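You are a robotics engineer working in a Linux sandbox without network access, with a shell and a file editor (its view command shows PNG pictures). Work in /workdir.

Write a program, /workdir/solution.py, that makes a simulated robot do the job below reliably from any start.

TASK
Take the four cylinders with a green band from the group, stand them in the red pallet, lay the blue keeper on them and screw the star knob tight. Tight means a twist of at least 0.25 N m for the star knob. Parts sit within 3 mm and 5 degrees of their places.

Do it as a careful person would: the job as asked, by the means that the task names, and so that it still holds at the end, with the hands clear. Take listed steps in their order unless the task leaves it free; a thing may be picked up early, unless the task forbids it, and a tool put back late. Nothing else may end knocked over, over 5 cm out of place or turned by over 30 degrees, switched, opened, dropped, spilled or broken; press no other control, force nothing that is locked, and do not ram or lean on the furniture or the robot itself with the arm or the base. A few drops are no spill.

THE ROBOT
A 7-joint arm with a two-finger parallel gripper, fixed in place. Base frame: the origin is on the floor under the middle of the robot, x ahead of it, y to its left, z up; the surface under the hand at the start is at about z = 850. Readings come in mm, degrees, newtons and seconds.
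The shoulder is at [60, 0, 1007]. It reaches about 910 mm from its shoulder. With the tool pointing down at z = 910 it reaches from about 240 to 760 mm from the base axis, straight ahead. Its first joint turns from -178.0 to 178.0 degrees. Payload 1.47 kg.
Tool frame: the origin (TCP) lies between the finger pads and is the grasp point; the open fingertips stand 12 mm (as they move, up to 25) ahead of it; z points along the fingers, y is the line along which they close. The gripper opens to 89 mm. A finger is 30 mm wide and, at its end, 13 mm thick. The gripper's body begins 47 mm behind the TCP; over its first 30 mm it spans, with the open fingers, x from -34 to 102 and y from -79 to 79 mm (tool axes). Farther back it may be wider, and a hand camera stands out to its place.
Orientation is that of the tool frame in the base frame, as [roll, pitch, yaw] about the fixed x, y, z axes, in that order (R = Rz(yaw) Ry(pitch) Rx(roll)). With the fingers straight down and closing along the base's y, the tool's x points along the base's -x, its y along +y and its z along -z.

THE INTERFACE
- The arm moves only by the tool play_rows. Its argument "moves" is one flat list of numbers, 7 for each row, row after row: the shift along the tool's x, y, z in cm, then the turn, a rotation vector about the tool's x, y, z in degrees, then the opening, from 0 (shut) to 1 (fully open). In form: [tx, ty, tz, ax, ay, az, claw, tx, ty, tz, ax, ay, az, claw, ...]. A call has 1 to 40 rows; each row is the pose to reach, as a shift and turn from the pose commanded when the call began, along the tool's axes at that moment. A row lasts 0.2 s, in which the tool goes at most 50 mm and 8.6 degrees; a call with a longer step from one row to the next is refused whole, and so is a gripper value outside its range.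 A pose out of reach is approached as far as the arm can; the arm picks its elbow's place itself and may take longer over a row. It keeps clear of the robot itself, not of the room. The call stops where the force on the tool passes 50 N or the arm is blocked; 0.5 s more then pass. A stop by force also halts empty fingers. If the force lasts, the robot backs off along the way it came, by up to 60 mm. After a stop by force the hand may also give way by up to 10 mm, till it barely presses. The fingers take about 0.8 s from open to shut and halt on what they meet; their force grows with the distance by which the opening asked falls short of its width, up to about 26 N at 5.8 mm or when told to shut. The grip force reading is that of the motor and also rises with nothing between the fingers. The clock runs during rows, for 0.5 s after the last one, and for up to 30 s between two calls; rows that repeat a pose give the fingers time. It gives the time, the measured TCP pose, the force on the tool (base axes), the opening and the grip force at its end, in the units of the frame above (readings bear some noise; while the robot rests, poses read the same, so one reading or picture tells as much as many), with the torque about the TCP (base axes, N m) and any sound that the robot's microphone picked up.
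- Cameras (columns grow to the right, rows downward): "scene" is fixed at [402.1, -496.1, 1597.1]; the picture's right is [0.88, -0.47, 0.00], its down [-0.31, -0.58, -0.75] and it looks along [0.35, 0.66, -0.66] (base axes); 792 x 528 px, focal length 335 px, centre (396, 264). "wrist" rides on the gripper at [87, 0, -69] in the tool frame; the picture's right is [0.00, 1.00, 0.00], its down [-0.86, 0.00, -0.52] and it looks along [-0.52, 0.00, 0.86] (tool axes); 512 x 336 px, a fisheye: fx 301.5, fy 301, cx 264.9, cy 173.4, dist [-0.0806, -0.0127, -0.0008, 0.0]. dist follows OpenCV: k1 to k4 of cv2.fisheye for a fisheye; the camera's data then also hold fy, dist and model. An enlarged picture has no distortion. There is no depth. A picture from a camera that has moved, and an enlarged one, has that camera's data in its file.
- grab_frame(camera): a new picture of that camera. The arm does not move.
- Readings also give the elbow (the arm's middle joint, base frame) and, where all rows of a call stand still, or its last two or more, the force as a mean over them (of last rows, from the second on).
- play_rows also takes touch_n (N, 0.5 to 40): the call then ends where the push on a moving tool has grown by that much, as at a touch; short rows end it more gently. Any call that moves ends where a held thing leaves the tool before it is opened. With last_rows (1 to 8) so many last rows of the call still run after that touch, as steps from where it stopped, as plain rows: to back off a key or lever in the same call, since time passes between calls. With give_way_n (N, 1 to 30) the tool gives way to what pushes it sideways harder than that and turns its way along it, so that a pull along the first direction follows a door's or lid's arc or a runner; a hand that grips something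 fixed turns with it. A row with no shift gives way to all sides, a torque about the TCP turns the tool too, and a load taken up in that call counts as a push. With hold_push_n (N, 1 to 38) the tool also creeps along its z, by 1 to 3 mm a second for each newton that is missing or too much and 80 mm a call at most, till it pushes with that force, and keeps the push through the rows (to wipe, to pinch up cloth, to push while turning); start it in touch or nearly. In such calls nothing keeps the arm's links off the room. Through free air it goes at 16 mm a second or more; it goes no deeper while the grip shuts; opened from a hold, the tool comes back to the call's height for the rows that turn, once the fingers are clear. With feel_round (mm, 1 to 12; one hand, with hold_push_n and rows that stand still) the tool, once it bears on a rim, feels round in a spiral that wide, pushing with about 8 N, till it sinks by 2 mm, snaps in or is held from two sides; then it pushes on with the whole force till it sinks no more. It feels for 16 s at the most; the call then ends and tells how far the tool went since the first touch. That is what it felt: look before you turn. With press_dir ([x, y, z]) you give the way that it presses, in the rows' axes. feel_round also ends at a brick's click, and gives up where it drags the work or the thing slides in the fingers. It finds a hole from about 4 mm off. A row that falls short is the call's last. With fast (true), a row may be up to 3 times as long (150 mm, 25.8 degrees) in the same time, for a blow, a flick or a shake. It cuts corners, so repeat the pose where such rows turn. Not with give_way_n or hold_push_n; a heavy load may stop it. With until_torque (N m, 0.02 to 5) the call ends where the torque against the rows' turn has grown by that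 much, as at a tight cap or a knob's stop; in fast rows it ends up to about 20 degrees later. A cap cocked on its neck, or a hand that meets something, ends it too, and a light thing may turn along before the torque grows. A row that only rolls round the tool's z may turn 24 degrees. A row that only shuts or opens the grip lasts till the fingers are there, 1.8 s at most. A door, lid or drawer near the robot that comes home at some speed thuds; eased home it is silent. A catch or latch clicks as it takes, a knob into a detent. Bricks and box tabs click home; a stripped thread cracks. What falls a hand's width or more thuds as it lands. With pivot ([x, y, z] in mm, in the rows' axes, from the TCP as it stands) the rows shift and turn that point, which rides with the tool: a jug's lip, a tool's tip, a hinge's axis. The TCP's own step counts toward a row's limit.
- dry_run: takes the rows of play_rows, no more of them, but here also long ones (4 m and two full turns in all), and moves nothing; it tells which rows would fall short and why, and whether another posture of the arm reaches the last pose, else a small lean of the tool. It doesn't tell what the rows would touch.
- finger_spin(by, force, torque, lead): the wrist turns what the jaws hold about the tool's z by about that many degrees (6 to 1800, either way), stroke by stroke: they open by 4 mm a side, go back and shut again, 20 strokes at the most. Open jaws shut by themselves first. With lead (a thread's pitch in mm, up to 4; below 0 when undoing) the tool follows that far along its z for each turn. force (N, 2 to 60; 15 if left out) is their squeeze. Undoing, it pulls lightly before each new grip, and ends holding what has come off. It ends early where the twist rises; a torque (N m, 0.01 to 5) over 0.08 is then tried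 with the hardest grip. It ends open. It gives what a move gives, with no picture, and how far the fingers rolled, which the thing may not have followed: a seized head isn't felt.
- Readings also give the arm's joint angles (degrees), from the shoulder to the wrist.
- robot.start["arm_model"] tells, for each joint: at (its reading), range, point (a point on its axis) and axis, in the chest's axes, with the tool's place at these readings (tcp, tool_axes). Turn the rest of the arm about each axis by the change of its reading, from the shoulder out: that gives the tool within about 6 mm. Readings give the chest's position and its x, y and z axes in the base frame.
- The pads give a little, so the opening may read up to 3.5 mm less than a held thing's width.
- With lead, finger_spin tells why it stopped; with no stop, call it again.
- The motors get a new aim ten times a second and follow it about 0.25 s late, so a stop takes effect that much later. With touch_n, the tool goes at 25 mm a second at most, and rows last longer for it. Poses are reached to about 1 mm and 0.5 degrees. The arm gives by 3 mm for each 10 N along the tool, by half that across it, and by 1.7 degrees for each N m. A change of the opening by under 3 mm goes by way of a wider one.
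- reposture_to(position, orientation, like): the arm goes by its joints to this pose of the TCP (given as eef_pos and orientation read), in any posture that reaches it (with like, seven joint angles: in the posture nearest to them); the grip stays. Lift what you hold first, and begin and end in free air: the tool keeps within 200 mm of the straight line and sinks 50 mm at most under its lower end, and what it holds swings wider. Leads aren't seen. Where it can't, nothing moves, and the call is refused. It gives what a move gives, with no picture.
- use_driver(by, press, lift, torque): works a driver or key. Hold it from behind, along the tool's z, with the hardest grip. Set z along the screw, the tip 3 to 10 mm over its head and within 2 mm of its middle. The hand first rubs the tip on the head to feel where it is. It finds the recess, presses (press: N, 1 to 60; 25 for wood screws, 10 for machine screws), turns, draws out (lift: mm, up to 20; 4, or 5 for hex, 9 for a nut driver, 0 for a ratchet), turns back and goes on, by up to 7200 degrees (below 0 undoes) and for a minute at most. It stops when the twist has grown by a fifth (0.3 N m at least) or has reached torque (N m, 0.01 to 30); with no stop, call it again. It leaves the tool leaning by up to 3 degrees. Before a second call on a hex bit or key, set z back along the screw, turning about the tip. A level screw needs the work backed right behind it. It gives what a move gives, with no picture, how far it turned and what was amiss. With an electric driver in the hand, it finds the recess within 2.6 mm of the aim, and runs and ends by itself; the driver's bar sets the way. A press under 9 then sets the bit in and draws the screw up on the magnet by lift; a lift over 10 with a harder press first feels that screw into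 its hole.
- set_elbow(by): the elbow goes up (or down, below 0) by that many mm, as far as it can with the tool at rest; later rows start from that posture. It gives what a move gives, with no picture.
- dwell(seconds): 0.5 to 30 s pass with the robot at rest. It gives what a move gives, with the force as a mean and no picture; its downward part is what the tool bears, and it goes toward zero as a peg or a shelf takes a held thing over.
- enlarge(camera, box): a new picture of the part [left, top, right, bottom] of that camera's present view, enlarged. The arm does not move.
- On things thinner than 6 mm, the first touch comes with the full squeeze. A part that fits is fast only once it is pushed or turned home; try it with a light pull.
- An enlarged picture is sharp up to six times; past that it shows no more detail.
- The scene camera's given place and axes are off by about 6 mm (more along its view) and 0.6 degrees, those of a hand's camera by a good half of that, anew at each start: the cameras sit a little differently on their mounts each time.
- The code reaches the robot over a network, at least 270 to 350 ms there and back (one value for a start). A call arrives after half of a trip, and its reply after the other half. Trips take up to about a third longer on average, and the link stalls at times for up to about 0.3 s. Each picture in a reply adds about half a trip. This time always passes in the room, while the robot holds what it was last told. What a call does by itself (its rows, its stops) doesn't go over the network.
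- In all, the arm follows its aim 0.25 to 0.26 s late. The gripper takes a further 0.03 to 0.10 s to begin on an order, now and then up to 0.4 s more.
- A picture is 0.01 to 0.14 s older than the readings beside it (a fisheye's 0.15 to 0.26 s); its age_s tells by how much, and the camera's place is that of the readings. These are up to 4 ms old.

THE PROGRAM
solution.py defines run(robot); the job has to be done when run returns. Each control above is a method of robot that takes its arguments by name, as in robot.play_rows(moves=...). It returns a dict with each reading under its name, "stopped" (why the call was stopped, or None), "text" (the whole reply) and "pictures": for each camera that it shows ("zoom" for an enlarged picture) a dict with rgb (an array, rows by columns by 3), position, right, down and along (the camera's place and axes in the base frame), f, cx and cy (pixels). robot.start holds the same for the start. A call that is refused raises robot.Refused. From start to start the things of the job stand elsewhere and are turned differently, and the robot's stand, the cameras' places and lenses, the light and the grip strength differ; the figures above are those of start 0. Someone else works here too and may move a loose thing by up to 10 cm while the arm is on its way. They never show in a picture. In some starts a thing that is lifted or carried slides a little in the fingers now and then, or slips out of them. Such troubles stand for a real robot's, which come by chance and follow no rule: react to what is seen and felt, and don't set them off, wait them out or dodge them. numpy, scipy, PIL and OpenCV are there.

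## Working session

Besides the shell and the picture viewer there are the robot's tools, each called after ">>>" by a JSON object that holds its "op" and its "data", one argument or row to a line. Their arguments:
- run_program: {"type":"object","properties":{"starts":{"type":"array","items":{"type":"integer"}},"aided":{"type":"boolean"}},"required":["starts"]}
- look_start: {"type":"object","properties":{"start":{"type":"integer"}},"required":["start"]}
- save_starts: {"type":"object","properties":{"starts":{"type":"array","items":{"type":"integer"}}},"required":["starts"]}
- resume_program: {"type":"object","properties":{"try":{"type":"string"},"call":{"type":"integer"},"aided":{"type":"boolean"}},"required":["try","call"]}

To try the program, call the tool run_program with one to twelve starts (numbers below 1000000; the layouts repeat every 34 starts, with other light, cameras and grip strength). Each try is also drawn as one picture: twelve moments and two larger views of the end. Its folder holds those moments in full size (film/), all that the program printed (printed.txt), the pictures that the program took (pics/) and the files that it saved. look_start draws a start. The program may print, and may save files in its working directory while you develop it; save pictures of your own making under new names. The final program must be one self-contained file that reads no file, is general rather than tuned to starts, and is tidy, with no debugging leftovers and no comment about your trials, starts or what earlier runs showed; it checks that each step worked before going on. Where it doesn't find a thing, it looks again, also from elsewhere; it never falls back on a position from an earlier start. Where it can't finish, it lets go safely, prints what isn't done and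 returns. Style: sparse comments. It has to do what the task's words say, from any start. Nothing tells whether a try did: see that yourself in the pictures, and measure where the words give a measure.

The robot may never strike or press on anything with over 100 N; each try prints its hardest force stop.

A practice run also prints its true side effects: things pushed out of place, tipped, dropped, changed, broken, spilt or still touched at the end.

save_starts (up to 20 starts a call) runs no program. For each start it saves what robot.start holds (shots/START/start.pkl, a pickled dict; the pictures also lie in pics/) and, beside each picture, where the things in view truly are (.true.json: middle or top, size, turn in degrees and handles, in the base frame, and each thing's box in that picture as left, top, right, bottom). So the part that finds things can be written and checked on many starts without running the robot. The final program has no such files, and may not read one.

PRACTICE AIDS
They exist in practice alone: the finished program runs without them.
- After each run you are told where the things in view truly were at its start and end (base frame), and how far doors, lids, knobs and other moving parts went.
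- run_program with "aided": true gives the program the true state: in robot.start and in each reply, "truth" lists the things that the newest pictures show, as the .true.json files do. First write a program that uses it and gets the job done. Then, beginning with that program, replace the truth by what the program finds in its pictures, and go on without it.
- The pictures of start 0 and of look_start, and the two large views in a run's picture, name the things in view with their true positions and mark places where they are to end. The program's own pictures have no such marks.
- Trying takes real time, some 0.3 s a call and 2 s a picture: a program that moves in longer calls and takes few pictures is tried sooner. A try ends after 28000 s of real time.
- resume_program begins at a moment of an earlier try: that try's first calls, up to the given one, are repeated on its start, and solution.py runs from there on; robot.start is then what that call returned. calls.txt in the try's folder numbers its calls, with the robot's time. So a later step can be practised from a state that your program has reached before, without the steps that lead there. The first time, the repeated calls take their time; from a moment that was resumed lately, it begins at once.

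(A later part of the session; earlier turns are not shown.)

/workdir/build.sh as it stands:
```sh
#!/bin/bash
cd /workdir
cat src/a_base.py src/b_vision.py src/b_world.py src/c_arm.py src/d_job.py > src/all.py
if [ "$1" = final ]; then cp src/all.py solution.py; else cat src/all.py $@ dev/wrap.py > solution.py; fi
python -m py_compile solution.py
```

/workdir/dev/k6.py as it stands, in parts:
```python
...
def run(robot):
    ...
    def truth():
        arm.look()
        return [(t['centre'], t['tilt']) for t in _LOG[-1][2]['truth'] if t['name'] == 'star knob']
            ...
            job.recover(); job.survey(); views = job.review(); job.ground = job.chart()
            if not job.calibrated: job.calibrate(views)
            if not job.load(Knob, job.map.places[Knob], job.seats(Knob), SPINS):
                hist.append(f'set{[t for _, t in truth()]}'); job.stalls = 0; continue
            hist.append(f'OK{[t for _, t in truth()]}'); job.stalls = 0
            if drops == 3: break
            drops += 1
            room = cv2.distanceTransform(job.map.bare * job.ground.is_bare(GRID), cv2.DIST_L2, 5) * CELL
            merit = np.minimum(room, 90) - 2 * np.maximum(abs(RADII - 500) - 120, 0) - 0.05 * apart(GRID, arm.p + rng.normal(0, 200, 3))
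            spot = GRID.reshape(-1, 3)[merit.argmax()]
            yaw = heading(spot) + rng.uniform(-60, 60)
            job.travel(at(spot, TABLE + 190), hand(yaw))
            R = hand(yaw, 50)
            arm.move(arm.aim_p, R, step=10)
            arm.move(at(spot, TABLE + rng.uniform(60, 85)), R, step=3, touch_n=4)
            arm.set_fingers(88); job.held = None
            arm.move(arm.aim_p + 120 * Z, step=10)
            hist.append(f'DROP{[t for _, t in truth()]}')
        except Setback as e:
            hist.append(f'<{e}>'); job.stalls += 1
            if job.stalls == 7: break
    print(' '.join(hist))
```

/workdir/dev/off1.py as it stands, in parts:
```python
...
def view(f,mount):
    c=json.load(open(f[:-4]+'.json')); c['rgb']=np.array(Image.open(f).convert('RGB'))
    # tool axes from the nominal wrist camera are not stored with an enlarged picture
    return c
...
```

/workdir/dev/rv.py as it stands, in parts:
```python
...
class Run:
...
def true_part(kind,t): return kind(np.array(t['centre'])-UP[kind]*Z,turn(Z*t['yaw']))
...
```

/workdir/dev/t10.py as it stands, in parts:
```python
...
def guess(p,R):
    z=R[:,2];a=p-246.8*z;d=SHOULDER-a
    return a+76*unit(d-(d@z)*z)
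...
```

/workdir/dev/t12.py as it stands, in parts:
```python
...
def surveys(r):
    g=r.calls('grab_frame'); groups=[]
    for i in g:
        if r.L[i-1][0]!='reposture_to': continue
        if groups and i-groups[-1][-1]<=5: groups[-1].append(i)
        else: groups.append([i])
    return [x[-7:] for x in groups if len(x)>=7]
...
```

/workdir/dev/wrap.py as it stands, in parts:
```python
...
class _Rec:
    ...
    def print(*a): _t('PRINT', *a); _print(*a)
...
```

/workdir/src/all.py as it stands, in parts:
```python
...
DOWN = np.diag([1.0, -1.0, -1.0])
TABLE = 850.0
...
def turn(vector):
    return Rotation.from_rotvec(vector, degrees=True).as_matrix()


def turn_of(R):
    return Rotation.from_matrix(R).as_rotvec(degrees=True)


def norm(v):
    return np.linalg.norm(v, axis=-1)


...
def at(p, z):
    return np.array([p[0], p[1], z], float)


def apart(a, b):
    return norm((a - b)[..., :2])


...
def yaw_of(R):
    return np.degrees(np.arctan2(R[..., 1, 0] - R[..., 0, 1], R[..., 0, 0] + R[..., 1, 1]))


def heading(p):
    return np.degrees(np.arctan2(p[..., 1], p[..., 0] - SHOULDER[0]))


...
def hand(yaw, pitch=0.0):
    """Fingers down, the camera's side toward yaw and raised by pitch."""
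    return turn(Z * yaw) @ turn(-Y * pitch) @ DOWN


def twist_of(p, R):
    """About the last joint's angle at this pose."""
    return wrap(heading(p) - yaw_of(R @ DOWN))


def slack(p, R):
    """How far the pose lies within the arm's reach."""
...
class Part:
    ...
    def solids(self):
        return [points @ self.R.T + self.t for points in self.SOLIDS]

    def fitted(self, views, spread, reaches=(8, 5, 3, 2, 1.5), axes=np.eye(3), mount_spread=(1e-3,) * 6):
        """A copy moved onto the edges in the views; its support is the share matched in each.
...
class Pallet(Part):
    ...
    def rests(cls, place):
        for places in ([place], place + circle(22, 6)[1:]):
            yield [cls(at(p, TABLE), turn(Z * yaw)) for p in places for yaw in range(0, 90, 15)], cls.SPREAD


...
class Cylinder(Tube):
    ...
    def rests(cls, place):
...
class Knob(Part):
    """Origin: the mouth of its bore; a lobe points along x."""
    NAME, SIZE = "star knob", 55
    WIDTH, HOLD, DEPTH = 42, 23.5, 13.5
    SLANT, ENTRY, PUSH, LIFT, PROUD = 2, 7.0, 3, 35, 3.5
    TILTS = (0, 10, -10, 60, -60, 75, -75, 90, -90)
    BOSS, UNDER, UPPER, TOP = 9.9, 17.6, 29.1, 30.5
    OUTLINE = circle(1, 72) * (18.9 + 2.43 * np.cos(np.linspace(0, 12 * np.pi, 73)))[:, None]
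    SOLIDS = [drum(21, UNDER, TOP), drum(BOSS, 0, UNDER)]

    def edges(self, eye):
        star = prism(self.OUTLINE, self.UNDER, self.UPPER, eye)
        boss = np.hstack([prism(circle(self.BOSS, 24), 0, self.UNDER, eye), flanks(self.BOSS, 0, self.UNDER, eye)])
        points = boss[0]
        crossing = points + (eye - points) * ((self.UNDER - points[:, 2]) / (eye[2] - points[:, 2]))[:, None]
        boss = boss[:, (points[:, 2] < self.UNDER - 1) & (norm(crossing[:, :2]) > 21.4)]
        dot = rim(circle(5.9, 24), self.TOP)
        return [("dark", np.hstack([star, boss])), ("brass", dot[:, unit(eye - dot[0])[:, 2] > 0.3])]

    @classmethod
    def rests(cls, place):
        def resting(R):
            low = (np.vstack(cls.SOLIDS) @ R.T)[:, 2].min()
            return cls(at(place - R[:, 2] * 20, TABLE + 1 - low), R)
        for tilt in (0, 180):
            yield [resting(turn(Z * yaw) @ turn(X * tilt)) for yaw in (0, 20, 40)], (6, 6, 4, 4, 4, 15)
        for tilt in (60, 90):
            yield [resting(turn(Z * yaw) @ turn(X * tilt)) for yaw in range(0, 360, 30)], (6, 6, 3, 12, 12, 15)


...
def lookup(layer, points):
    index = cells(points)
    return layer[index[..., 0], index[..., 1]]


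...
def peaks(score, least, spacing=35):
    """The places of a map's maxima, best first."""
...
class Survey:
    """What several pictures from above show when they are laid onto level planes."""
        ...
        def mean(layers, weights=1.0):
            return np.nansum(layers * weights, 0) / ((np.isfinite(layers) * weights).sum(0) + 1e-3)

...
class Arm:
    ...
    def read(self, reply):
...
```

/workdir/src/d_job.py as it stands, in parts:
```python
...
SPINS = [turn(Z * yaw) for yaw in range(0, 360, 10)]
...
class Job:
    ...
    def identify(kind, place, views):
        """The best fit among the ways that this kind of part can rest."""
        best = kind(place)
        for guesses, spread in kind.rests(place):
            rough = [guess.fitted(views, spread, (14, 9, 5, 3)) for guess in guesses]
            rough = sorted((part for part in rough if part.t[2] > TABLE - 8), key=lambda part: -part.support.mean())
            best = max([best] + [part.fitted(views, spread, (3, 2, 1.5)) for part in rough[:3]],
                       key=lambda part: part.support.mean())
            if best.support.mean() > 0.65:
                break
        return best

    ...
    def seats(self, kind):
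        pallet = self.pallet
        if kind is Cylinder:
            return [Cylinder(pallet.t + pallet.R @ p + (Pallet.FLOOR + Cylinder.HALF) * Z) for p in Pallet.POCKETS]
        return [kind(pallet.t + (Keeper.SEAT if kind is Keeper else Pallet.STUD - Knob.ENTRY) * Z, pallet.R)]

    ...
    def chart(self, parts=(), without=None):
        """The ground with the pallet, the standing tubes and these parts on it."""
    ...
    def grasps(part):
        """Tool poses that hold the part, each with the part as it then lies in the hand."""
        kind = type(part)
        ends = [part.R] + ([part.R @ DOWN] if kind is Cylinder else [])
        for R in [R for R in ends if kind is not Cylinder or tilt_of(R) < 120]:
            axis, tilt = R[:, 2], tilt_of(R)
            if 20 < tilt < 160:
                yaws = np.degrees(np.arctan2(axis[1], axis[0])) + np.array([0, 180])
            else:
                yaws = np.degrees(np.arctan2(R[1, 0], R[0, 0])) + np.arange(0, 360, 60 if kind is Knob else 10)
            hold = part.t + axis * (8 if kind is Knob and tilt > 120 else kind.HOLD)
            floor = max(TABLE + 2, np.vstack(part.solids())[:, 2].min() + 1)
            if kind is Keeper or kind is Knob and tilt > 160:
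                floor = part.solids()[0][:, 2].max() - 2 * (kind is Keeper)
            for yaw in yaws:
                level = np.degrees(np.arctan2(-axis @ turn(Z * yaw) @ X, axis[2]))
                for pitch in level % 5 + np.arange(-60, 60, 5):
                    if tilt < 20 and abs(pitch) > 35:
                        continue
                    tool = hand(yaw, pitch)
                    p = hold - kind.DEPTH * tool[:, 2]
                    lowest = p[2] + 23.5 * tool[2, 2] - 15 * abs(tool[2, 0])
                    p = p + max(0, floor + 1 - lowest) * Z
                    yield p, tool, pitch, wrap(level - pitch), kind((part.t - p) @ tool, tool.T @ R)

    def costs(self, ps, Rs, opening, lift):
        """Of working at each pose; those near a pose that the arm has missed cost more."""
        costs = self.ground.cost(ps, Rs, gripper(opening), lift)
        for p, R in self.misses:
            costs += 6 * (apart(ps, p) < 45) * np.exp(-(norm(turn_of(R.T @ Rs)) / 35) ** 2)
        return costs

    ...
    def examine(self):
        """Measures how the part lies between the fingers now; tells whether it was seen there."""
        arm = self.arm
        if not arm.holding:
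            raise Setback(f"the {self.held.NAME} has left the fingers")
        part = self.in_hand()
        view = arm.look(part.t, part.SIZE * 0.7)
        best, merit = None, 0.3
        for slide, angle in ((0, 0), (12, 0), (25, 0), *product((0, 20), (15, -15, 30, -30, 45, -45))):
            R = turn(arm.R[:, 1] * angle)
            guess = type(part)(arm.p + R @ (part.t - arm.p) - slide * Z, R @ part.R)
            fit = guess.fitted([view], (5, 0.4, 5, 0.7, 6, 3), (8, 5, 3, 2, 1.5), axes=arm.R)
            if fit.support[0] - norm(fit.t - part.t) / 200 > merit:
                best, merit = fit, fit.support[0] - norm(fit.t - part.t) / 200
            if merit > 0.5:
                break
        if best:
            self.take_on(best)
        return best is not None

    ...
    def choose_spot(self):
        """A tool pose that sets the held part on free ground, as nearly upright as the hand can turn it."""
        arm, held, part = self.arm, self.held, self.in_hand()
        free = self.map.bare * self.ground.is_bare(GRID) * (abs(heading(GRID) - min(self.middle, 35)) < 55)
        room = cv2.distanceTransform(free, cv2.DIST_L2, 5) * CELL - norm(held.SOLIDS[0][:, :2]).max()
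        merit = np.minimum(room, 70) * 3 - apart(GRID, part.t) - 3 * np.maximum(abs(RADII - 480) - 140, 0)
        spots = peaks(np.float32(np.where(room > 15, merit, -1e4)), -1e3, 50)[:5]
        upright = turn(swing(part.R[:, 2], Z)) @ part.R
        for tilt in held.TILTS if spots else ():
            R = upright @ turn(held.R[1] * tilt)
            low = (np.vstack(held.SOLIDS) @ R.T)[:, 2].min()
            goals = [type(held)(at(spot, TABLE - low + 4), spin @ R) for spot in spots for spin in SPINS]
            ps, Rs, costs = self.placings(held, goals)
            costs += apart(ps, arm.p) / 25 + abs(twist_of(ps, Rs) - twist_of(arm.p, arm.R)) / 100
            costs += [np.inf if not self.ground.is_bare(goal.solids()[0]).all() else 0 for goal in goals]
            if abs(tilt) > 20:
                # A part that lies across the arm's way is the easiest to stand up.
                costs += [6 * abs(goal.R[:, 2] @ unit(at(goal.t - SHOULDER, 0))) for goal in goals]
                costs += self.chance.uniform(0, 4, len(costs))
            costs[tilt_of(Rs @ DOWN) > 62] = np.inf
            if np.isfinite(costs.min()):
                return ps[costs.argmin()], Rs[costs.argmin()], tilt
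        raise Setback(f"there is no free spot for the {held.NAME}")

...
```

```bash
cd /workdir && cp dev/final_candidate_2.py solution.py; for s in 4 9 21 30; do echo "== $s"; grep -E "identify Knob|take_on|choose_grasp|stopped" runs/040_start$s/trace.txt | grep -v "sup \[0.[0-3]" | awk '!/take_on/ || c++<9' | tail -14 | cut -c1-170; done
```

```text
== 4
#48 identify Knob [635.1 220.1 849.8] tilt 0.9 sup [0.91 1.   0.91] err [ 0.9 -0.1  0. ] yaw 0.2 ttilt 0
#48 choose_grasp [635. 220. 887.] r 615 twist -47 lean 1
#55 take_on [-1.3  0.7 36.2] axis [-0.4 -0.2  0. ] open 64.0
#58 take_on [-2.   0.4 36.6] axis [-0.2 -1.3  0. ] open 39.2
#95 identify Knob [618.5  89.7 876.9] tilt 179.1 sup [0.57 0.96 0.83] err [ 1.5 -1.1 -3.3] yaw 10.8 ttilt 180
#95 choose_grasp [610.  86. 888.] r 557 twist -15 lean 40
#102 take_on [-0.1 -0.2 14.3] axis [ -2.4 140.    0. ] open 63.9
#105 take_on [ 2.3  0.2 12.2] axis [ -0.8 139.6   0. ] open 39.5
#107 take_on [ 2.4  0.3 12. ] axis [ -0.1 139.4   0. ] open 39.5
#109 take_on [ 2.4  0.4 11.9] axis [  0.5 139.5   0. ] open 39.5
#111 take_on [ 2.3  0.2 11.9] axis [ -0.9 140.    0. ] open 39.5
#113 take_on [ 2.4  0.3 11.9] axis [ -0.4 140.2   0. ] open 39.5
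#115 take_on [ 2.3  0.2 11.7] axis [ -0.6 140.2   0. ] open 39.5
== 9
#60 call play_rows t=128 p=[392.5 402.5 943.1] F=[0.1, 1.0, -0.6] T=[-0.01, -0.03, -0.03] o=0.1 stopped in row 9: the held thing left the too 
#91 identify Knob [338.1 382.5 879.7] tilt 179.7 sup [0.69 0.93 0.79] err [ 0.1  0.5 -0.5] yaw -29.7 ttilt 180
#91 choose_grasp [345. 374. 889.] r 470 twist -73 lean 55
#98 take_on [ 0.5  0.9 14.1] axis [  1.2 125.    0. ] open 63.6
#100 call play_rows t=207 p=[342.7 374.3 914.3] F=[0.9, 0.5, 0.2] T=[0.0, 0.0, 0.01] o=0.1 stopped in row 9: the held thing left the too 
#131 identify Knob [340.3 381.8 880.6] tilt 178.9 sup [0.68 0.97 0.79] err [1.  0.9 0.4] yaw 11.9 ttilt 180
#131 choose_grasp [350. 382. 892.] r 479 twist -126 lean 46
#138 take_on [-0.8 -0.9 13.9] axis [  0.9 134.9   0. ] open 64.1
#141 take_on [-0.5 -0.1 14.8] axis [ -0.2 135.    0. ] open 20.0
#143 take_on [-0.4 -0.1 14.5] axis [ -1.1 135.    0. ] open 20.0
#145 take_on [-0.  -0.3 14.9] axis [ -1.8 135.1   0. ] open 20.0
#147 take_on [-0.2 -0.3 14.6] axis [ -1.3 135.1   0. ] open 20.0
#149 take_on [-1.3 -0.4 15.3] axis [  0.3 135.1   0. ] open 20.0
#149 PRINT OK[0] <the arm was stopped while rising> <the arm was stopped while lifting> <there is no free spot for the star knob> <there is no free spot for the star knob
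== 21
#285 identify Knob [890.8 -28.2 885. ] tilt 177.7 sup [0.43 0.03 0.4 ] err [613.4 530.3   4.9] yaw 29.8 ttilt 180
#300 choose_grasp [ 278. -557.  877.] r 598 twist -75 lean 1
#306 take_on [ 1.1 -0.6 40.9] axis [1. 0. 0.] open 64.3
#309 take_on [-0.2 -0.2 43.4] axis [0.9 2.1 0. ] open 39.1
#347 identify Knob [ 374.5 -531.8  879.7] tilt 179.0 sup [0.86 0.79 0.85] err [ 0.3 -0.9 -0.4] yaw -24.3 ttilt 180
#347 choose_grasp [ 363. -529.  888.] r 610 twist -45 lean 59
#352 take_on [ 1.1  1.3 13.9] axis [  2.4 120.1   0. ] open 64.1
#355 take_on [ 2.3 -0.1 12.4] axis [  2.6 123.2   0. ] open 39.1
#356 call play_rows t=715 p=[ 425.8 -494.8  922.1] F=[1.4, 1.4, 1.4] T=[-0.06, 0.08, -0.06] o=0.1 stopped in row 11: the held thing left the to 
#387 identify Knob [ 383.2 -520.9  878.6] tilt 178.0 sup [0.83 0.9  0.82] err [ 0.  -0.4 -1.6] yaw -23.8 ttilt 180
#387 choose_grasp [ 371. -521.  888.] r 607 twist -59 lean 60
#394 take_on [-2.7 -0.1 14.1] axis [  4.4 120.1   0. ] open 63.9
#397 take_on [-5.3 -0.1 11.9] axis [  3.5 131.7   0. ] open 18.5
#399 take_on [-15.9  -0.2  17.2] axis [  0.9 131.    0. ] open 18.5
== 30
#141 choose_grasp [ -6. 350. 885.] r 356 twist 60 lean 57
#172 identify Knob [  4.5 358.1 878.1] tilt 176.1 sup [0.83 1.   0.88] err [ 1.5 -0.9 -2. ] yaw -19.4 ttilt 180
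#172 choose_grasp [ -7. 362. 888.] r 368 twist 119 lean 56
#177 take_on [-1.6  0.6 14.8] axis [  3.5 119.8   0. ] open 64.6
#180 take_on [-0.2 -0.3 14.9] axis [  3.6 120.3   0. ] open 18.7
#184 take_on [-0.6 -0.4 14.6] axis [  4.2 120.7   0. ] open 18.7
#185 call play_rows t=455 p=[142.5 522.4 884.5] F=[0.4, 0.7, 1.9] T=[0.0, -0.02, -0.03] o=18.7 stopped in row 21: the force on the tool chan 
#218 identify Knob [153.5 530.9 869. ] tilt 90.3 sup [0.88 0.92 0.88] err [ 0.7  0.3 -1.1] yaw 0.1 ttilt 90
#218 choose_grasp [182. 533. 882.] r 547 twist -108 lean 20
#223 take_on [23.8  0.2 21.3] axis [ 0.2 70.1  0. ] open 63.7
#226 take_on [24.  -0.7 21.7] axis [ 0.1 69.6  0. ] open 43.4
#227 call play_rows t=542 p=[197.6 556.3 911.7] F=[-0.7, 0.5, -0.1] T=[0.01, -0.01, 0.0] o=0.1 stopped in row 4: the held thing left the too 
#258 identify Knob [219.6 521.4 879.2] tilt 179.5 sup [0.78 1.   0.9 ] err [ 1.4  0.4 -1. ] yaw 18.9 ttilt 180
#258 choose_grasp [209. 526. 888.] r 547 twist 98 lean 60
```

```bash
cd /workdir/dev && tail -9 ../runs/040_start30/trace.txt | cut -c1-150 | grep -v PRINT | head -6; cat > t18.py <<'E'
from t12 import *
def job_at(name,call):
    r=Run(name)
    class Rb: start=r.L[0][2]
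    j=Job(Rb); j.arm.mount=r.mount
    ids=[s for s in surveys(r) if s[-1]<call][-1]
    j.map=Survey([r.view(i) for i in ids])
    t=[t for i in ids for t in r.truth(i,Pallet)][-1]; j.pallet=true_part(Pallet,t)
    j.middle=np.mean([heading(r.view(i).eye) for i in ids])
    return r,j
if __name__=='__main__':
  for name,call,c in (('040_start4',95,(618,90)),('040_start9',131,(340,382))):
    r,j=job_at(name,call)
    t=[t for i in range(call-8,call) if isinstance(r.L[i][2],dict) for t in r.truth(i,Knob)][-1]
    for loaded in (False,True):
      j.loaded=j.seats(Keeper)+j.seats(Cylinder) if loaded else []
      part=Knob(at(c,880.5),turn(Z*t['yaw'])@DOWN)
      j.ground=j.chart(without=part)
      ps,Rs,pi,sl,h=map(list,zip(*j.grasps(part))); ps,Rs,pi=np.array(ps),np.array(Rs),np.array(pi)
      cs=j.costs(ps,Rs,64,35)
      for P in (60,55,45,40):
        m=abs(pi-P)<2.5
        if m.any(): print(name,loaded,P,cs[m].round(1),twist_of(ps[m],Rs[m]).round(),slack(ps[m],Rs[m]).round())
E
python t18.py
```

```text
#272 take_on [-8.  -0.2 14.8] axis [ -8.7 132.5   0. ] open 19.1
#274 fitted examine Knob [216.4 523.  960.9] tilt 167.4 sup [0.51] err [ 0.6  0.1 -4. ] yaw 20.7 ttilt 180
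#274 take_on [-6.6 -0.  13.4] axis [ -6.4 132.6   0. ] open 19.1
#276 fitted examine Knob [215.3 522.4 981. ] tilt 167.7 sup [0.5] err [-0.5  0.7 -3.8] yaw 23.9 ttilt 180
#276 fitted examine Knob [215.8 522.3 978.3] tilt 166.3 sup [0.51] err [ 0.3  0.6 -6.5] yaw -28.8 ttilt 180
#276 take_on [-8.4 -0.1 15.1] axis [-10.3 133.3   0. ] open 19.1
040_start4 False 55 [ inf  inf  inf  inf 14.3  inf] [ -14.  -75. -135.  166.  107.   47.] [187. 178. -29. -85.  56. 270.]
040_start4 False 45 [ 6. inf inf inf inf inf] [ -14.  -75. -135.  166.  107.   47.] [214. 178.  -2. -51.  72. 261.]
040_start4 False 40 [ 2.   inf 16.4  inf  inf  inf] [ -14.  -75. -134.  166.  107.   47.] [230. 176.  12. -32.  80. 252.]
040_start4 True 55 [ inf  inf  inf  inf 14.3  inf] [ -14.  -75. -135.  166.  107.   47.] [187. 178. -29. -85.  56. 270.]
040_start4 True 45 [ 6. inf inf inf inf inf] [ -14.  -75. -135.  166.  107.   47.] [214. 178.  -2. -51.  72. 261.]
040_start4 True 40 [ 2.   inf 16.4  inf  inf  inf] [ -14.  -75. -134.  166.  107.   47.] [230. 176.  12. -32.  80. 252.]
040_start9 False 55 [inf inf 14. inf inf inf] [  56.   -5.  -66. -126.  175.  116.] [216.  87. 255.  81.   0. 112.]
040_start9 False 45 [inf inf inf 2.5 inf inf] [  56.   -5.  -66. -126.  175.  116.] [222. 116. 255. 105.  35. 133.]
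040_start9 False 40 [inf inf inf 2.5 inf inf] [  56.   -5.  -66. -126.  175.  116.] [226. 132. 256. 118.  54. 143.]
040_start9 True 55 [inf inf inf inf inf inf] [  56.   -5.  -66. -126.  175.  116.] [216.  87. 255.  81.   0. 112.]
040_start9 True 45 [inf inf inf 2.5 inf inf] [  56.   -5.  -66. -126.  175.  116.] [222. 116. 255. 105.  35. 133.]
040_start9 True 40 [inf inf inf 2.5 inf inf] [  56.   -5.  -66. -126.  175.  116.] [226. 132. 256. 118.  54. 143.]
```

```bash
cd /workdir && python - <<'E'
import glob
def sub(a,b):
    fs=[f for f in glob.glob('src/[a-d]_*.py') if a in open(f).read()]; assert len(fs)==1,(a,fs)
    s=open(fs[0]).read(); assert s.count(a)==1; open(fs[0],'w').write(s.replace(a,b))
sub('TILTS = (0, 10, -10, 60, -60, 75, -75, 90, -90)','TILTS = (0, 10, -10, 60, -60, 75, -75, 90, -90, 180)')
sub('''        best = kind(place)
        for guesses, spread in kind.rests(place):
            rough = [guess.fitted(views, spread, (14, 9, 5, 3)) for guess in guesses]
            rough = sorted((part for part in rough if part.t[2] > TABLE - 8), key=lambda part: -part.support.mean())
            best = max([best] + [part.fitted(views, spread, (3, 2, 1.5)) for part in rough[:3]],
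                       key=lambda part: part.support.mean())
''','''        def merit(part):
            return part.support.mean() * (part.t[2] > TABLE - 8)

        best = kind(place)
        for guesses, spread in kind.rests(place):
            rough = sorted((guess.fitted(views, spread, (14, 9, 5, 3)) for guess in guesses), key=merit)
            best = max([best] + [part.fitted(views, spread, (3, 2, 1.5)) for part in rough[-3:]], key=merit)
''')
sub('''"""The best fit among the ways that this kind of part can rest."""''','''"""The best fit among the ways that this kind of part can rest; none lies sunk in the table."""''')
sub('''floor = part.solids()[0][:, 2].max() - 2 * (kind is Keeper)''','''floor = part.solids()[0][:, 2].max() + (-2 if kind is Keeper else 2)''')
sub('''            if fit.support[0] - norm(fit.t - part.t) / 200 > merit:
                best, merit = fit, fit.support[0] - norm(fit.t - part.t) / 200
''','''            score = fit.support[0] - norm(fit.t - part.t) / 200 - norm(turn_of(fit.R @ part.R.T)) / 400
            if score > merit:
                best, merit = fit, score
''')
sub('''        spots = peaks(np.float32(np.where(room > 15, merit, -1e4)), -1e3, 50)[:5]
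''','''        spots = peaks(np.float32(np.where(room > 15, merit, -1e4)), -1e3, 50)[:8]
''')
sub('''            costs += apart(ps, arm.p) / 25 + abs(twist_of(ps, Rs) - twist_of(arm.p, arm.R)) / 100
''','''            costs -= np.repeat(lookup(merit, np.array(spots)), len(SPINS)) / 25
            costs += abs(twist_of(ps, Rs) - twist_of(arm.p, arm.R)) / 100
''')
sub('''            if abs(tilt) > 20:
                # A part''','''            if tilt == 180:
                # Left upside down, it needs room for a hand that leans far enough to turn it over.
                leaned = np.array([hand(yaw, 60) for yaw in yaw_of(Rs @ DOWN)])
                costs += self.costs(ps, leaned, held.WIDTH + 22, held.LIFT)
            elif abs(tilt) > 20:
                # A part''')
E
sed -i 's/merit = np.minimum(room, 90) - 2/merit = -300 * (abs(heading(GRID) - job.middle) > 42) + np.minimum(room, 60) - 2/; s/rng.uniform(60, 85)/rng.uniform(50, 70)/' dev/k6.py
./build.sh dev/k6.py; awk 'length>116' src/all.py; sed -n '/def choose_spot/,/def set_aside/p' src/d_job.py
```

```text
    def choose_spot(self):
        """A tool pose that sets the held part on free ground, as nearly upright as the hand can turn it."""
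        arm, held, part = self.arm, self.held, self.in_hand()
        free = self.map.bare * self.ground.is_bare(GRID) * (abs(heading(GRID) - min(self.middle, 35)) < 55)
        room = cv2.distanceTransform(free, cv2.DIST_L2, 5) * CELL - norm(held.SOLIDS[0][:, :2]).max()
        merit = np.minimum(room, 70) * 3 - apart(GRID, part.t) - 3 * np.maximum(abs(RADII - 480) - 140, 0)
        spots = peaks(np.float32(np.where(room > 15, merit, -1e4)), -1e3, 50)[:8]
        upright = turn(swing(part.R[:, 2], Z)) @ part.R
        for tilt in held.TILTS if spots else ():
            R = upright @ turn(held.R[1] * tilt)
            low = (np.vstack(held.SOLIDS) @ R.T)[:, 2].min()
            goals = [type(held)(at(spot, TABLE - low + 4), spin @ R) for spot in spots for spin in SPINS]
            ps, Rs, costs = self.placings(held, goals)
            costs -= np.repeat(lookup(merit, np.array(spots)), len(SPINS)) / 25
            costs += abs(twist_of(ps, Rs) - twist_of(arm.p, arm.R)) / 100
            costs += [np.inf if not self.ground.is_bare(goal.solids()[0]).all() else 0 for goal in goals]
            if tilt == 180:
                # Left upside down, it needs room for a hand that leans far enough to turn it over.
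                leaned = np.array([hand(yaw, 60) for yaw in yaw_of(Rs @ DOWN)])
                costs += self.costs(ps, leaned, held.WIDTH + 22, held.LIFT)
            elif abs(tilt) > 20:
                # A part that lies across the arm's way is the easiest to stand up.
                costs += [6 * abs(goal.R[:, 2] @ unit(at(goal.t - SHOULDER, 0))) for goal in goals]
                costs += self.chance.uniform(0, 4, len(costs))
            costs[tilt_of(Rs @ DOWN) > 62] = np.inf
            if np.isfinite(costs.min()):
                return ps[costs.argmin()], Rs[costs.argmin()], tilt
        raise Setback(f"there is no free spot for the {held.NAME}")

    def set_aside(self):
```

>>> {"op": "run_program", "data": {
  "starts": [1,4,9,18,21,30],
  "aided": true
}}

```text
start 1: the program ran to its end; ended at 1135 s after 536 calls; force stops 0; side effects: none; picture: runs/041_start1/film.png
truly, at the start (base frame, mm): transfer pallet middle [193.0, 303.0, 936.0], turned 124.0 degrees; banded cylinder middle [199.0, 616.0, 909.0], turned 163.0 degrees; banded cylinder middle [308.0, 452.0, 909.0], turned 119.0 degrees; banded cylinder middle [549.0, 353.0, 909.0], turned -140.0 degrees; banded cylinder middle [387.0, 568.0, 909.0], turned 128.0 degrees; keeper cross middle [468.0, 29.0, 873.0], turned 78.0 degrees; star knob middle [587.0, 293.0, 865.0], turned -169.0 degrees; black cylinder middle [490.0, 443.0, 909.0], turned 66.0 degrees; black cylinder middle [488.0, 517.0, 909.0], turned 29.0 degrees
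truly, at the end (base frame, mm): transfer pallet middle [104.0, 297.0, 936.0], turned 125.0 degrees; banded cylinder middle [199.0, 616.0, 909.0], turned 163.0 degrees; banded cylinder middle [308.0, 452.0, 909.0], turned 119.0 degrees; banded cylinder middle [549.0, 353.0, 909.0], turned -140.0 degrees; banded cylinder middle [387.0, 568.0, 909.0], turned 128.0 degrees; keeper cross middle [468.0, 29.0, 873.0], turned 78.0 degrees; star knob middle [263.0, 538.0, 865.0], turned 57.0 degrees
<the views of the pallet do not agree> OK[0] DROP[180] set[90] <the star knob has left the fingers> set[60] set[0] OK[1] DROP[180] <the star knob cannot be gripped where it is> <the star knob cannot be gripped where it is> <the star knob cannot be gripped where it is> <the star knob cannot be gripped where it is> <the star knob cannot be gripped where it is> <the arm was stopped while reaching for the star knob> <the star knob cannot be gripped where it is>

start 4: the program ran to its end; ended at 1442 s after 656 calls; force stops 0; side effects: pal knob is still touched; picture: runs/041_start4/film.png
truly, at the start (base frame, mm): transfer pallet middle [264.0, 272.0, 936.0], turned 138.0 degrees; banded cylinder middle [443.0, 509.0, 909.0], turned -70.0 degrees; banded cylinder middle [500.0, 293.0, 909.0], turned 99.0 degrees; banded cylinder middle [399.0, 366.0, 909.0], turned -48.0 degrees; banded cylinder middle [278.0, 523.0, 909.0], turned -47.0 degrees; keeper cross middle [492.0, 41.0, 874.0], turned -57.0 degrees; star knob middle [634.0, 220.0, 865.0], turned -112.0 degrees; keeper tray middle [510.0, 11.0, 857.0], turned -57.0 degrees
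truly, at the end (base frame, mm): transfer pallet middle [264.0, 272.0, 936.0], turned 138.0 degrees; banded cylinder middle [443.0, 509.0, 909.0], turned -70.0 degrees; banded cylinder middle [500.0, 293.0, 909.0], turned 99.0 degrees; banded cylinder middle [399.0, 366.0, 909.0], turned -48.0 degrees; banded cylinder middle [278.0, 523.0, 909.0], turned -47.0 degrees; keeper cross middle [492.0, 41.0, 874.0], turned -57.0 degrees; star knob middle [678.0, 63.0, 891.0], turned 5.0 degrees; keeper tray middle [510.0, 11.0, 857.0], turned -57.0 degrees; black cylinder middle [634.0, 372.0, 909.0], turned 103.0 degrees; black cylinder middle [561.0, 372.0, 909.0], turned 66.0 degrees; black cylinder middle [631.0, 446.0, 909.0], turned 140.0 degrees; black cylinder middle [559.0, 446.0, 909.0], turned 29.0 degrees
OK[0] DROP[180] <the star knob has left the fingers> set[90] set[60] set[0] OK[1] DROP[180] set[90] <the star knob has left the fingers> set[90] set[0] OK[0] DROP[180] set[90] set[0] OK[0]

start 9: the program ran to its end; ended at 1383 s after 627 calls; force stops 0; side effects: pal knob is still touched; picture: runs/041_start9/film.png
truly, at the start (base frame, mm): transfer pallet middle [271.0, 243.0, 936.0], turned -45.0 degrees; banded cylinder middle [236.0, 599.0, 909.0], turned -110.0 degrees; banded cylinder middle [282.0, 443.0, 909.0], turned -104.0 degrees; banded cylinder middle [613.0, 256.0, 909.0], turned 147.0 degrees; banded cylinder middle [332.0, 533.0, 909.0], turned -128.0 degrees; keeper cross middle [499.0, 79.0, 874.0], turned -57.0 degrees; star knob middle [392.0, 405.0, 865.0], turned -130.0 degrees; black cylinder middle [525.0, 407.0, 909.0], turned 66.0 degrees; black cylinder middle [523.0, 481.0, 909.0], turned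 29.0 degrees; black cylinder middle [520.0, 554.0, 909.0], turned -8.0 degrees; black cylinder middle [599.0, 407.0, 909.0], turned 103.0 degrees; black cylinder middle [596.0, 482.0, 909.0], turned 140.0 degrees; black cylinder middle [519.0, 630.0, 909.0], turned -45.0 degrees
truly, at the end (base frame, mm): transfer pallet middle [271.0, 243.0, 936.0], turned -45.0 degrees; banded cylinder middle [236.0, 599.0, 909.0], turned -110.0 degrees; banded cylinder middle [282.0, 443.0, 909.0], turned -104.0 degrees; banded cylinder middle [613.0, 256.0, 909.0], turned 147.0 degrees; banded cylinder middle [332.0, 533.0, 909.0], turned -128.0 degrees; keeper cross middle [499.0, 79.0, 874.0], turned -57.0 degrees; star knob middle [673.0, 89.0, 891.0], turned 14.0 degrees; keeper tray middle [518.0, 49.0, 857.0], turned -57.0 degrees; black cylinder middle [599.0, 407.0, 909.0], turned 103.0 degrees; black cylinder middle [525.0, 407.0, 909.0], turned 66.0 degrees; black cylinder middle [596.0, 482.0, 909.0], turned 140.0 degrees; black cylinder middle [523.0, 481.0, 909.0], turned 29.0 degrees
OK[0] DROP[180] <the arm fell short while reaching for the star knob> <the arm fell short while rising> set[90] set[60] OK[60] DROP[180] set[180] set[90] set[0] OK[0] DROP[90] set[60] set[60] set[0] OK[1]

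start 18: the program ran to its end; ended at 952 s after 414 calls; force stops 0; side effects: pal knob is still touched; picture: runs/041_start18/film.png
truly, at the start (base frame, mm): transfer pallet middle [268.0, 325.0, 936.0], turned -62.0 degrees; banded cylinder middle [312.0, 615.0, 909.0], turned 61.0 degrees; banded cylinder middle [449.0, 420.0, 909.0], turned 136.0 degrees; banded cylinder middle [533.0, 356.0, 909.0], turned -105.0 degrees; banded cylinder middle [420.0, 546.0, 909.0], turned 33.0 degrees; keeper cross middle [477.0, 157.0, 873.0], turned 65.0 degrees; star knob middle [592.0, 294.0, 865.0], turned -56.0 degrees
truly, at the end (base frame, mm): transfer pallet middle [268.0, 325.0, 936.0], turned -62.0 degrees; banded cylinder middle [312.0, 615.0, 909.0], turned 61.0 degrees; banded cylinder middle [449.0, 420.0, 909.0], turned 136.0 degrees; banded cylinder middle [533.0, 356.0, 909.0], turned -105.0 degrees; banded cylinder middle [420.0, 546.0, 909.0], turned 33.0 degrees; keeper cross middle [477.0, 157.0, 873.0], turned 65.0 degrees; star knob middle [211.0, 515.0, 891.0], turned -16.0 degrees; black cylinder middle [590.0, 554.0, 909.0], turned -8.0 degrees; black cylinder middle [594.0, 481.0, 909.0], turned 29.0 degrees; black cylinder middle [596.0, 408.0, 909.0], turned 66.0 degrees; red fixture board middle [165.0, 935.0, 922.0], turned -43.0 degrees
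OK[1] DROP[60] <the star knob cannot be gripped where it is> set[0] OK[0] DROP[180] set[90] set[0] OK[0] DROP[60] set[0] OK[0]

start 21: the program ran to its end; ended at 551 s after 293 calls; force stops 0; side effects: none; picture: runs/041_start21/film.png
truly, at the start (base frame, mm): transfer pallet middle [408.0, 66.0, 936.0], turned 56.0 degrees; banded cylinder middle [643.0, 247.0, 909.0], turned -161.0 degrees; banded cylinder middle [596.0, 69.0, 909.0], turned -149.0 degrees; banded cylinder middle [620.0, -13.0, 909.0], turned 158.0 degrees; banded cylinder middle [670.0, 148.0, 909.0], turned -22.0 degrees; keeper cross middle [634.0, -240.0, 871.0], turned 81.0 degrees; star knob middle [501.0, -340.0, 869.0], turned 14.0 degrees; keeper tray middle [476.0, -230.0, 857.0], turned -90.0 degrees
truly, at the end (base frame, mm): transfer pallet middle [408.0, 66.0, 936.0], turned 56.0 degrees; banded cylinder middle [643.0, 247.0, 909.0], turned -161.0 degrees; banded cylinder middle [596.0, 69.0, 909.0], turned -149.0 degrees; banded cylinder middle [620.0, -13.0, 909.0], turned 158.0 degrees; banded cylinder middle [670.0, 148.0, 909.0], turned -22.0 degrees; keeper cross middle [634.0, -240.0, 871.0], turned 81.0 degrees; star knob middle [522.0, -207.0, 870.0], turned -76.0 degrees; black cylinder middle [710.0, -83.0, 909.0], turned 21.0 degrees; black cylinder middle [760.0, -30.0, 909.0], turned -16.0 degrees; black cylinder middle [761.0, -136.0, 909.0], turned 58.0 degrees; keeper tray middle [476.0, -230.0, 857.0], turned -90.0 degrees; black cylinder middle [809.0, 24.0, 909.0], turned -53.0 degrees; black cylinder middle [812.0, -81.0, 909.0], turned 95.0 degrees
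<the star knob is no longer where it was> OK[1] <the star knob has left the fingers> <the star knob cannot be gripped where it is> <the star knob cannot be gripped where it is> <the star knob cannot be gripped where it is> <the star knob cannot be gripped where it is> <the star knob cannot be gripped where it is> <the star knob cannot be gripped where it is>

start 30: the program ran to its end; ended at 932 s after 421 calls; force stops 0; side effects: pal knob is still touched; picture: runs/041_start30/film.png
truly, at the start (base frame, mm): transfer pallet middle [208.0, 327.0, 936.0], turned 42.0 degrees; banded cylinder middle [398.0, 616.0, 909.0], turned 25.0 degrees; banded cylinder middle [595.0, 257.0, 909.0], turned 25.0 degrees; banded cylinder middle [304.0, 582.0, 909.0], turned -168.0 degrees; banded cylinder middle [395.0, 438.0, 909.0], turned 145.0 degrees; keeper cross middle [362.0, 84.0, 872.0], turned 93.0 degrees; star knob middle [492.0, 178.0, 869.0], turned -142.0 degrees; keeper tray middle [519.0, 110.0, 857.0], turned -46.0 degrees
truly, at the end (base frame, mm): transfer pallet middle [208.0, 327.0, 936.0], turned 42.0 degrees; banded cylinder middle [398.0, 616.0, 909.0], turned 25.0 degrees; banded cylinder middle [595.0, 257.0, 909.0], turned 25.0 degrees; banded cylinder middle [304.0, 582.0, 909.0], turned -168.0 degrees; banded cylinder middle [395.0, 438.0, 909.0], turned 145.0 degrees; keeper cross middle [362.0, 84.0, 872.0], turned 93.0 degrees; star knob middle [118.0, 481.0, 892.0], turned 0.0 degrees; black cylinder middle [523.0, 481.0, 909.0], turned 29.0 degrees; black cylinder middle [520.0, 554.0, 909.0], turned -8.0 degrees; black cylinder middle [525.0, 408.0, 909.0], turned 66.0 degrees; black cylinder middle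 [519.0, 630.0, 909.0], turned -45.0 degrees
OK[0] DROP[60] set[0] OK[1] DROP[180] set[90] set[60] <the star knob has left the fingers> set[0] OK[1] <the star knob has left the fingers> OK[1]
```

```bash
cd /workdir && cat build.sh && ./build.sh final && wc solution.py && diff solution.py dev/final_candidate_2.py | head -300
```

```text
#!/bin/bash
cd /workdir
cat src/a_base.py src/b_vision.py src/b_world.py src/c_arm.py src/d_job.py > src/all.py
if [ "$1" = final ]; then cp src/all.py solution.py; else cat src/all.py $@ dev/wrap.py > solution.py; fi
python -m py_compile solution.py
 1211  6955 55218 solution.py
407c407
<     TILTS = (0, 10, -10, 60, -60, 75, -75, 90, -90, 180)
---
>     TILTS = (0, 10, -10, 60, -60, 75, -75, 90, -90)
506,509c506,508
<         # A knob that has tipped over hides its brass dot; it is then a dark spot on the bare table.
<         dark = np.maximum(mean(darkness(foot)), mean(darkness(low)))
<         knobs = blurred(dark, 14) * (1 + 1.5 * blurred(self.bare, 44, 32)) - blurred(dark, 36, 28)
<         knobs = (knobs + 3 * patch(low, "brass", 7, 15)) * table * (blurred(self.clutter, 35) < 0.5)
---
>         dark = np.nan_to_num(np.fmin.reduce(darkness(low)), nan=0.5)
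>         knobs = blurred(dark, 17, 8) - blurred(dark, 31, 25) + 3 * patch(low, "brass", 7, 15)
>         knobs *= table * (blurred(self.clutter, 35) < 0.5)
769,772c768
<         """The best fit among the ways that this kind of part can rest; none lies sunk in the table."""
<         def merit(part):
<             return part.support.mean() * (part.t[2] > TABLE - 8)
< 
---
>         """The best fit among the ways that this kind of part can rest."""
775,776c771,774
<             rough = sorted((guess.fitted(views, spread, (14, 9, 5, 3)) for guess in guesses), key=merit)
<             best = max([best] + [part.fitted(views, spread, (3, 2, 1.5)) for part in rough[-3:]], key=merit)
---
>             rough = [guess.fitted(views, spread, (14, 9, 5, 3)) for guess in guesses]
>             rough.sort(key=lambda part: -part.support.mean())
>             best = max([best] + [part.fitted(views, spread, (3, 2, 1.5)) for part in rough[:3]],
>                        key=lambda part: part.support.mean())
782c780
<         for place in places[:4 + 2 * self.stalls]:
---
>         for place in places[:4]:
801,803c799,801
<             # A pallet that was moved along a side still fits its old pose in part.
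<             fits = [known.fitted(views, Pallet.SPREAD)] if known else []
<             pallet = max(fits + [self.identify(Pallet, place, views)], key=lambda part: part.support.mean())
---
>             pallet = known and known.fitted(views, Pallet.SPREAD)
>             if not known or not pallet.seen:
>                 pallet = self.identify(Pallet, place, views)
861c859
<                 return self.travel_empty([*ps, end], [*Rs, R])
---
>                 return self.require(arm.follow([*ps[1:], end], [*Rs[1:], R], 30), "travelling")
873,883d870
<     def travel_empty(self, ps, Rs):
<         """If the arm is hindered on its way down, it goes back up the way that it came."""
<         arm = self.arm
<         try:
<             self.require(arm.follow(ps[1:], Rs[1:], 30), "travelling")
<         except Setback:
<             if ps[0][2] > arm.p[2]:
<                 reached = norm(ps - arm.p).argmin()
<                 arm.follow(ps[reached::-1], Rs[reached::-1], 20)
<             raise
< 
919c906
<                 floor = part.solids()[0][:, 2].max() + (-2 if kind is Keeper else 2)
---
>                 floor = part.solids()[0][:, 2].max() - 2 * (kind is Keeper)
1001,1003c988,989
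<             score = fit.support[0] - norm(fit.t - part.t) / 200 - norm(turn_of(fit.R @ part.R.T)) / 400
<             if score > merit:
<                 best, merit = fit, score
---
>             if fit.support[0] - norm(fit.t - part.t) / 200 > merit:
>                 best, merit = fit, fit.support[0] - norm(fit.t - part.t) / 200
1029c1015
<         free = self.map.bare * self.ground.is_bare(GRID) * (abs(heading(GRID) - min(self.middle, 35)) < 55)
---
>         free = self.map.bare * self.ground.is_bare(GRID)
1032c1018
<         spots = peaks(np.float32(np.where(room > 15, merit, -1e4)), -1e3, 50)[:8]
---
>         spots = peaks(np.float32(np.where(room > 15, merit, -1e4)), -1e3, 50)[:5]
1035c1021
<             R = upright @ turn(held.R[1] * tilt)
---
>             R = turn(unit(at(arm.R[:, 1], 0)) * tilt) @ upright
1039,1040c1025
<             costs -= np.repeat(lookup(merit, np.array(spots)), len(SPINS)) / 25
<             costs += abs(twist_of(ps, Rs) - twist_of(arm.p, arm.R)) / 100
---
>             costs += apart(ps, arm.p) / 25 + abs(twist_of(ps, Rs) - twist_of(arm.p, arm.R)) / 100
1042,1046c1027
<             if tilt == 180:
<                 # Left upside down, it needs room for a hand that leans far enough to turn it over.
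<                 leaned = np.array([hand(yaw, 60) for yaw in yaw_of(Rs @ DOWN)])
<                 costs += self.costs(ps, leaned, held.WIDTH + 22, held.LIFT)
<             elif abs(tilt) > 20:
---
>             if abs(tilt) > 20:
```

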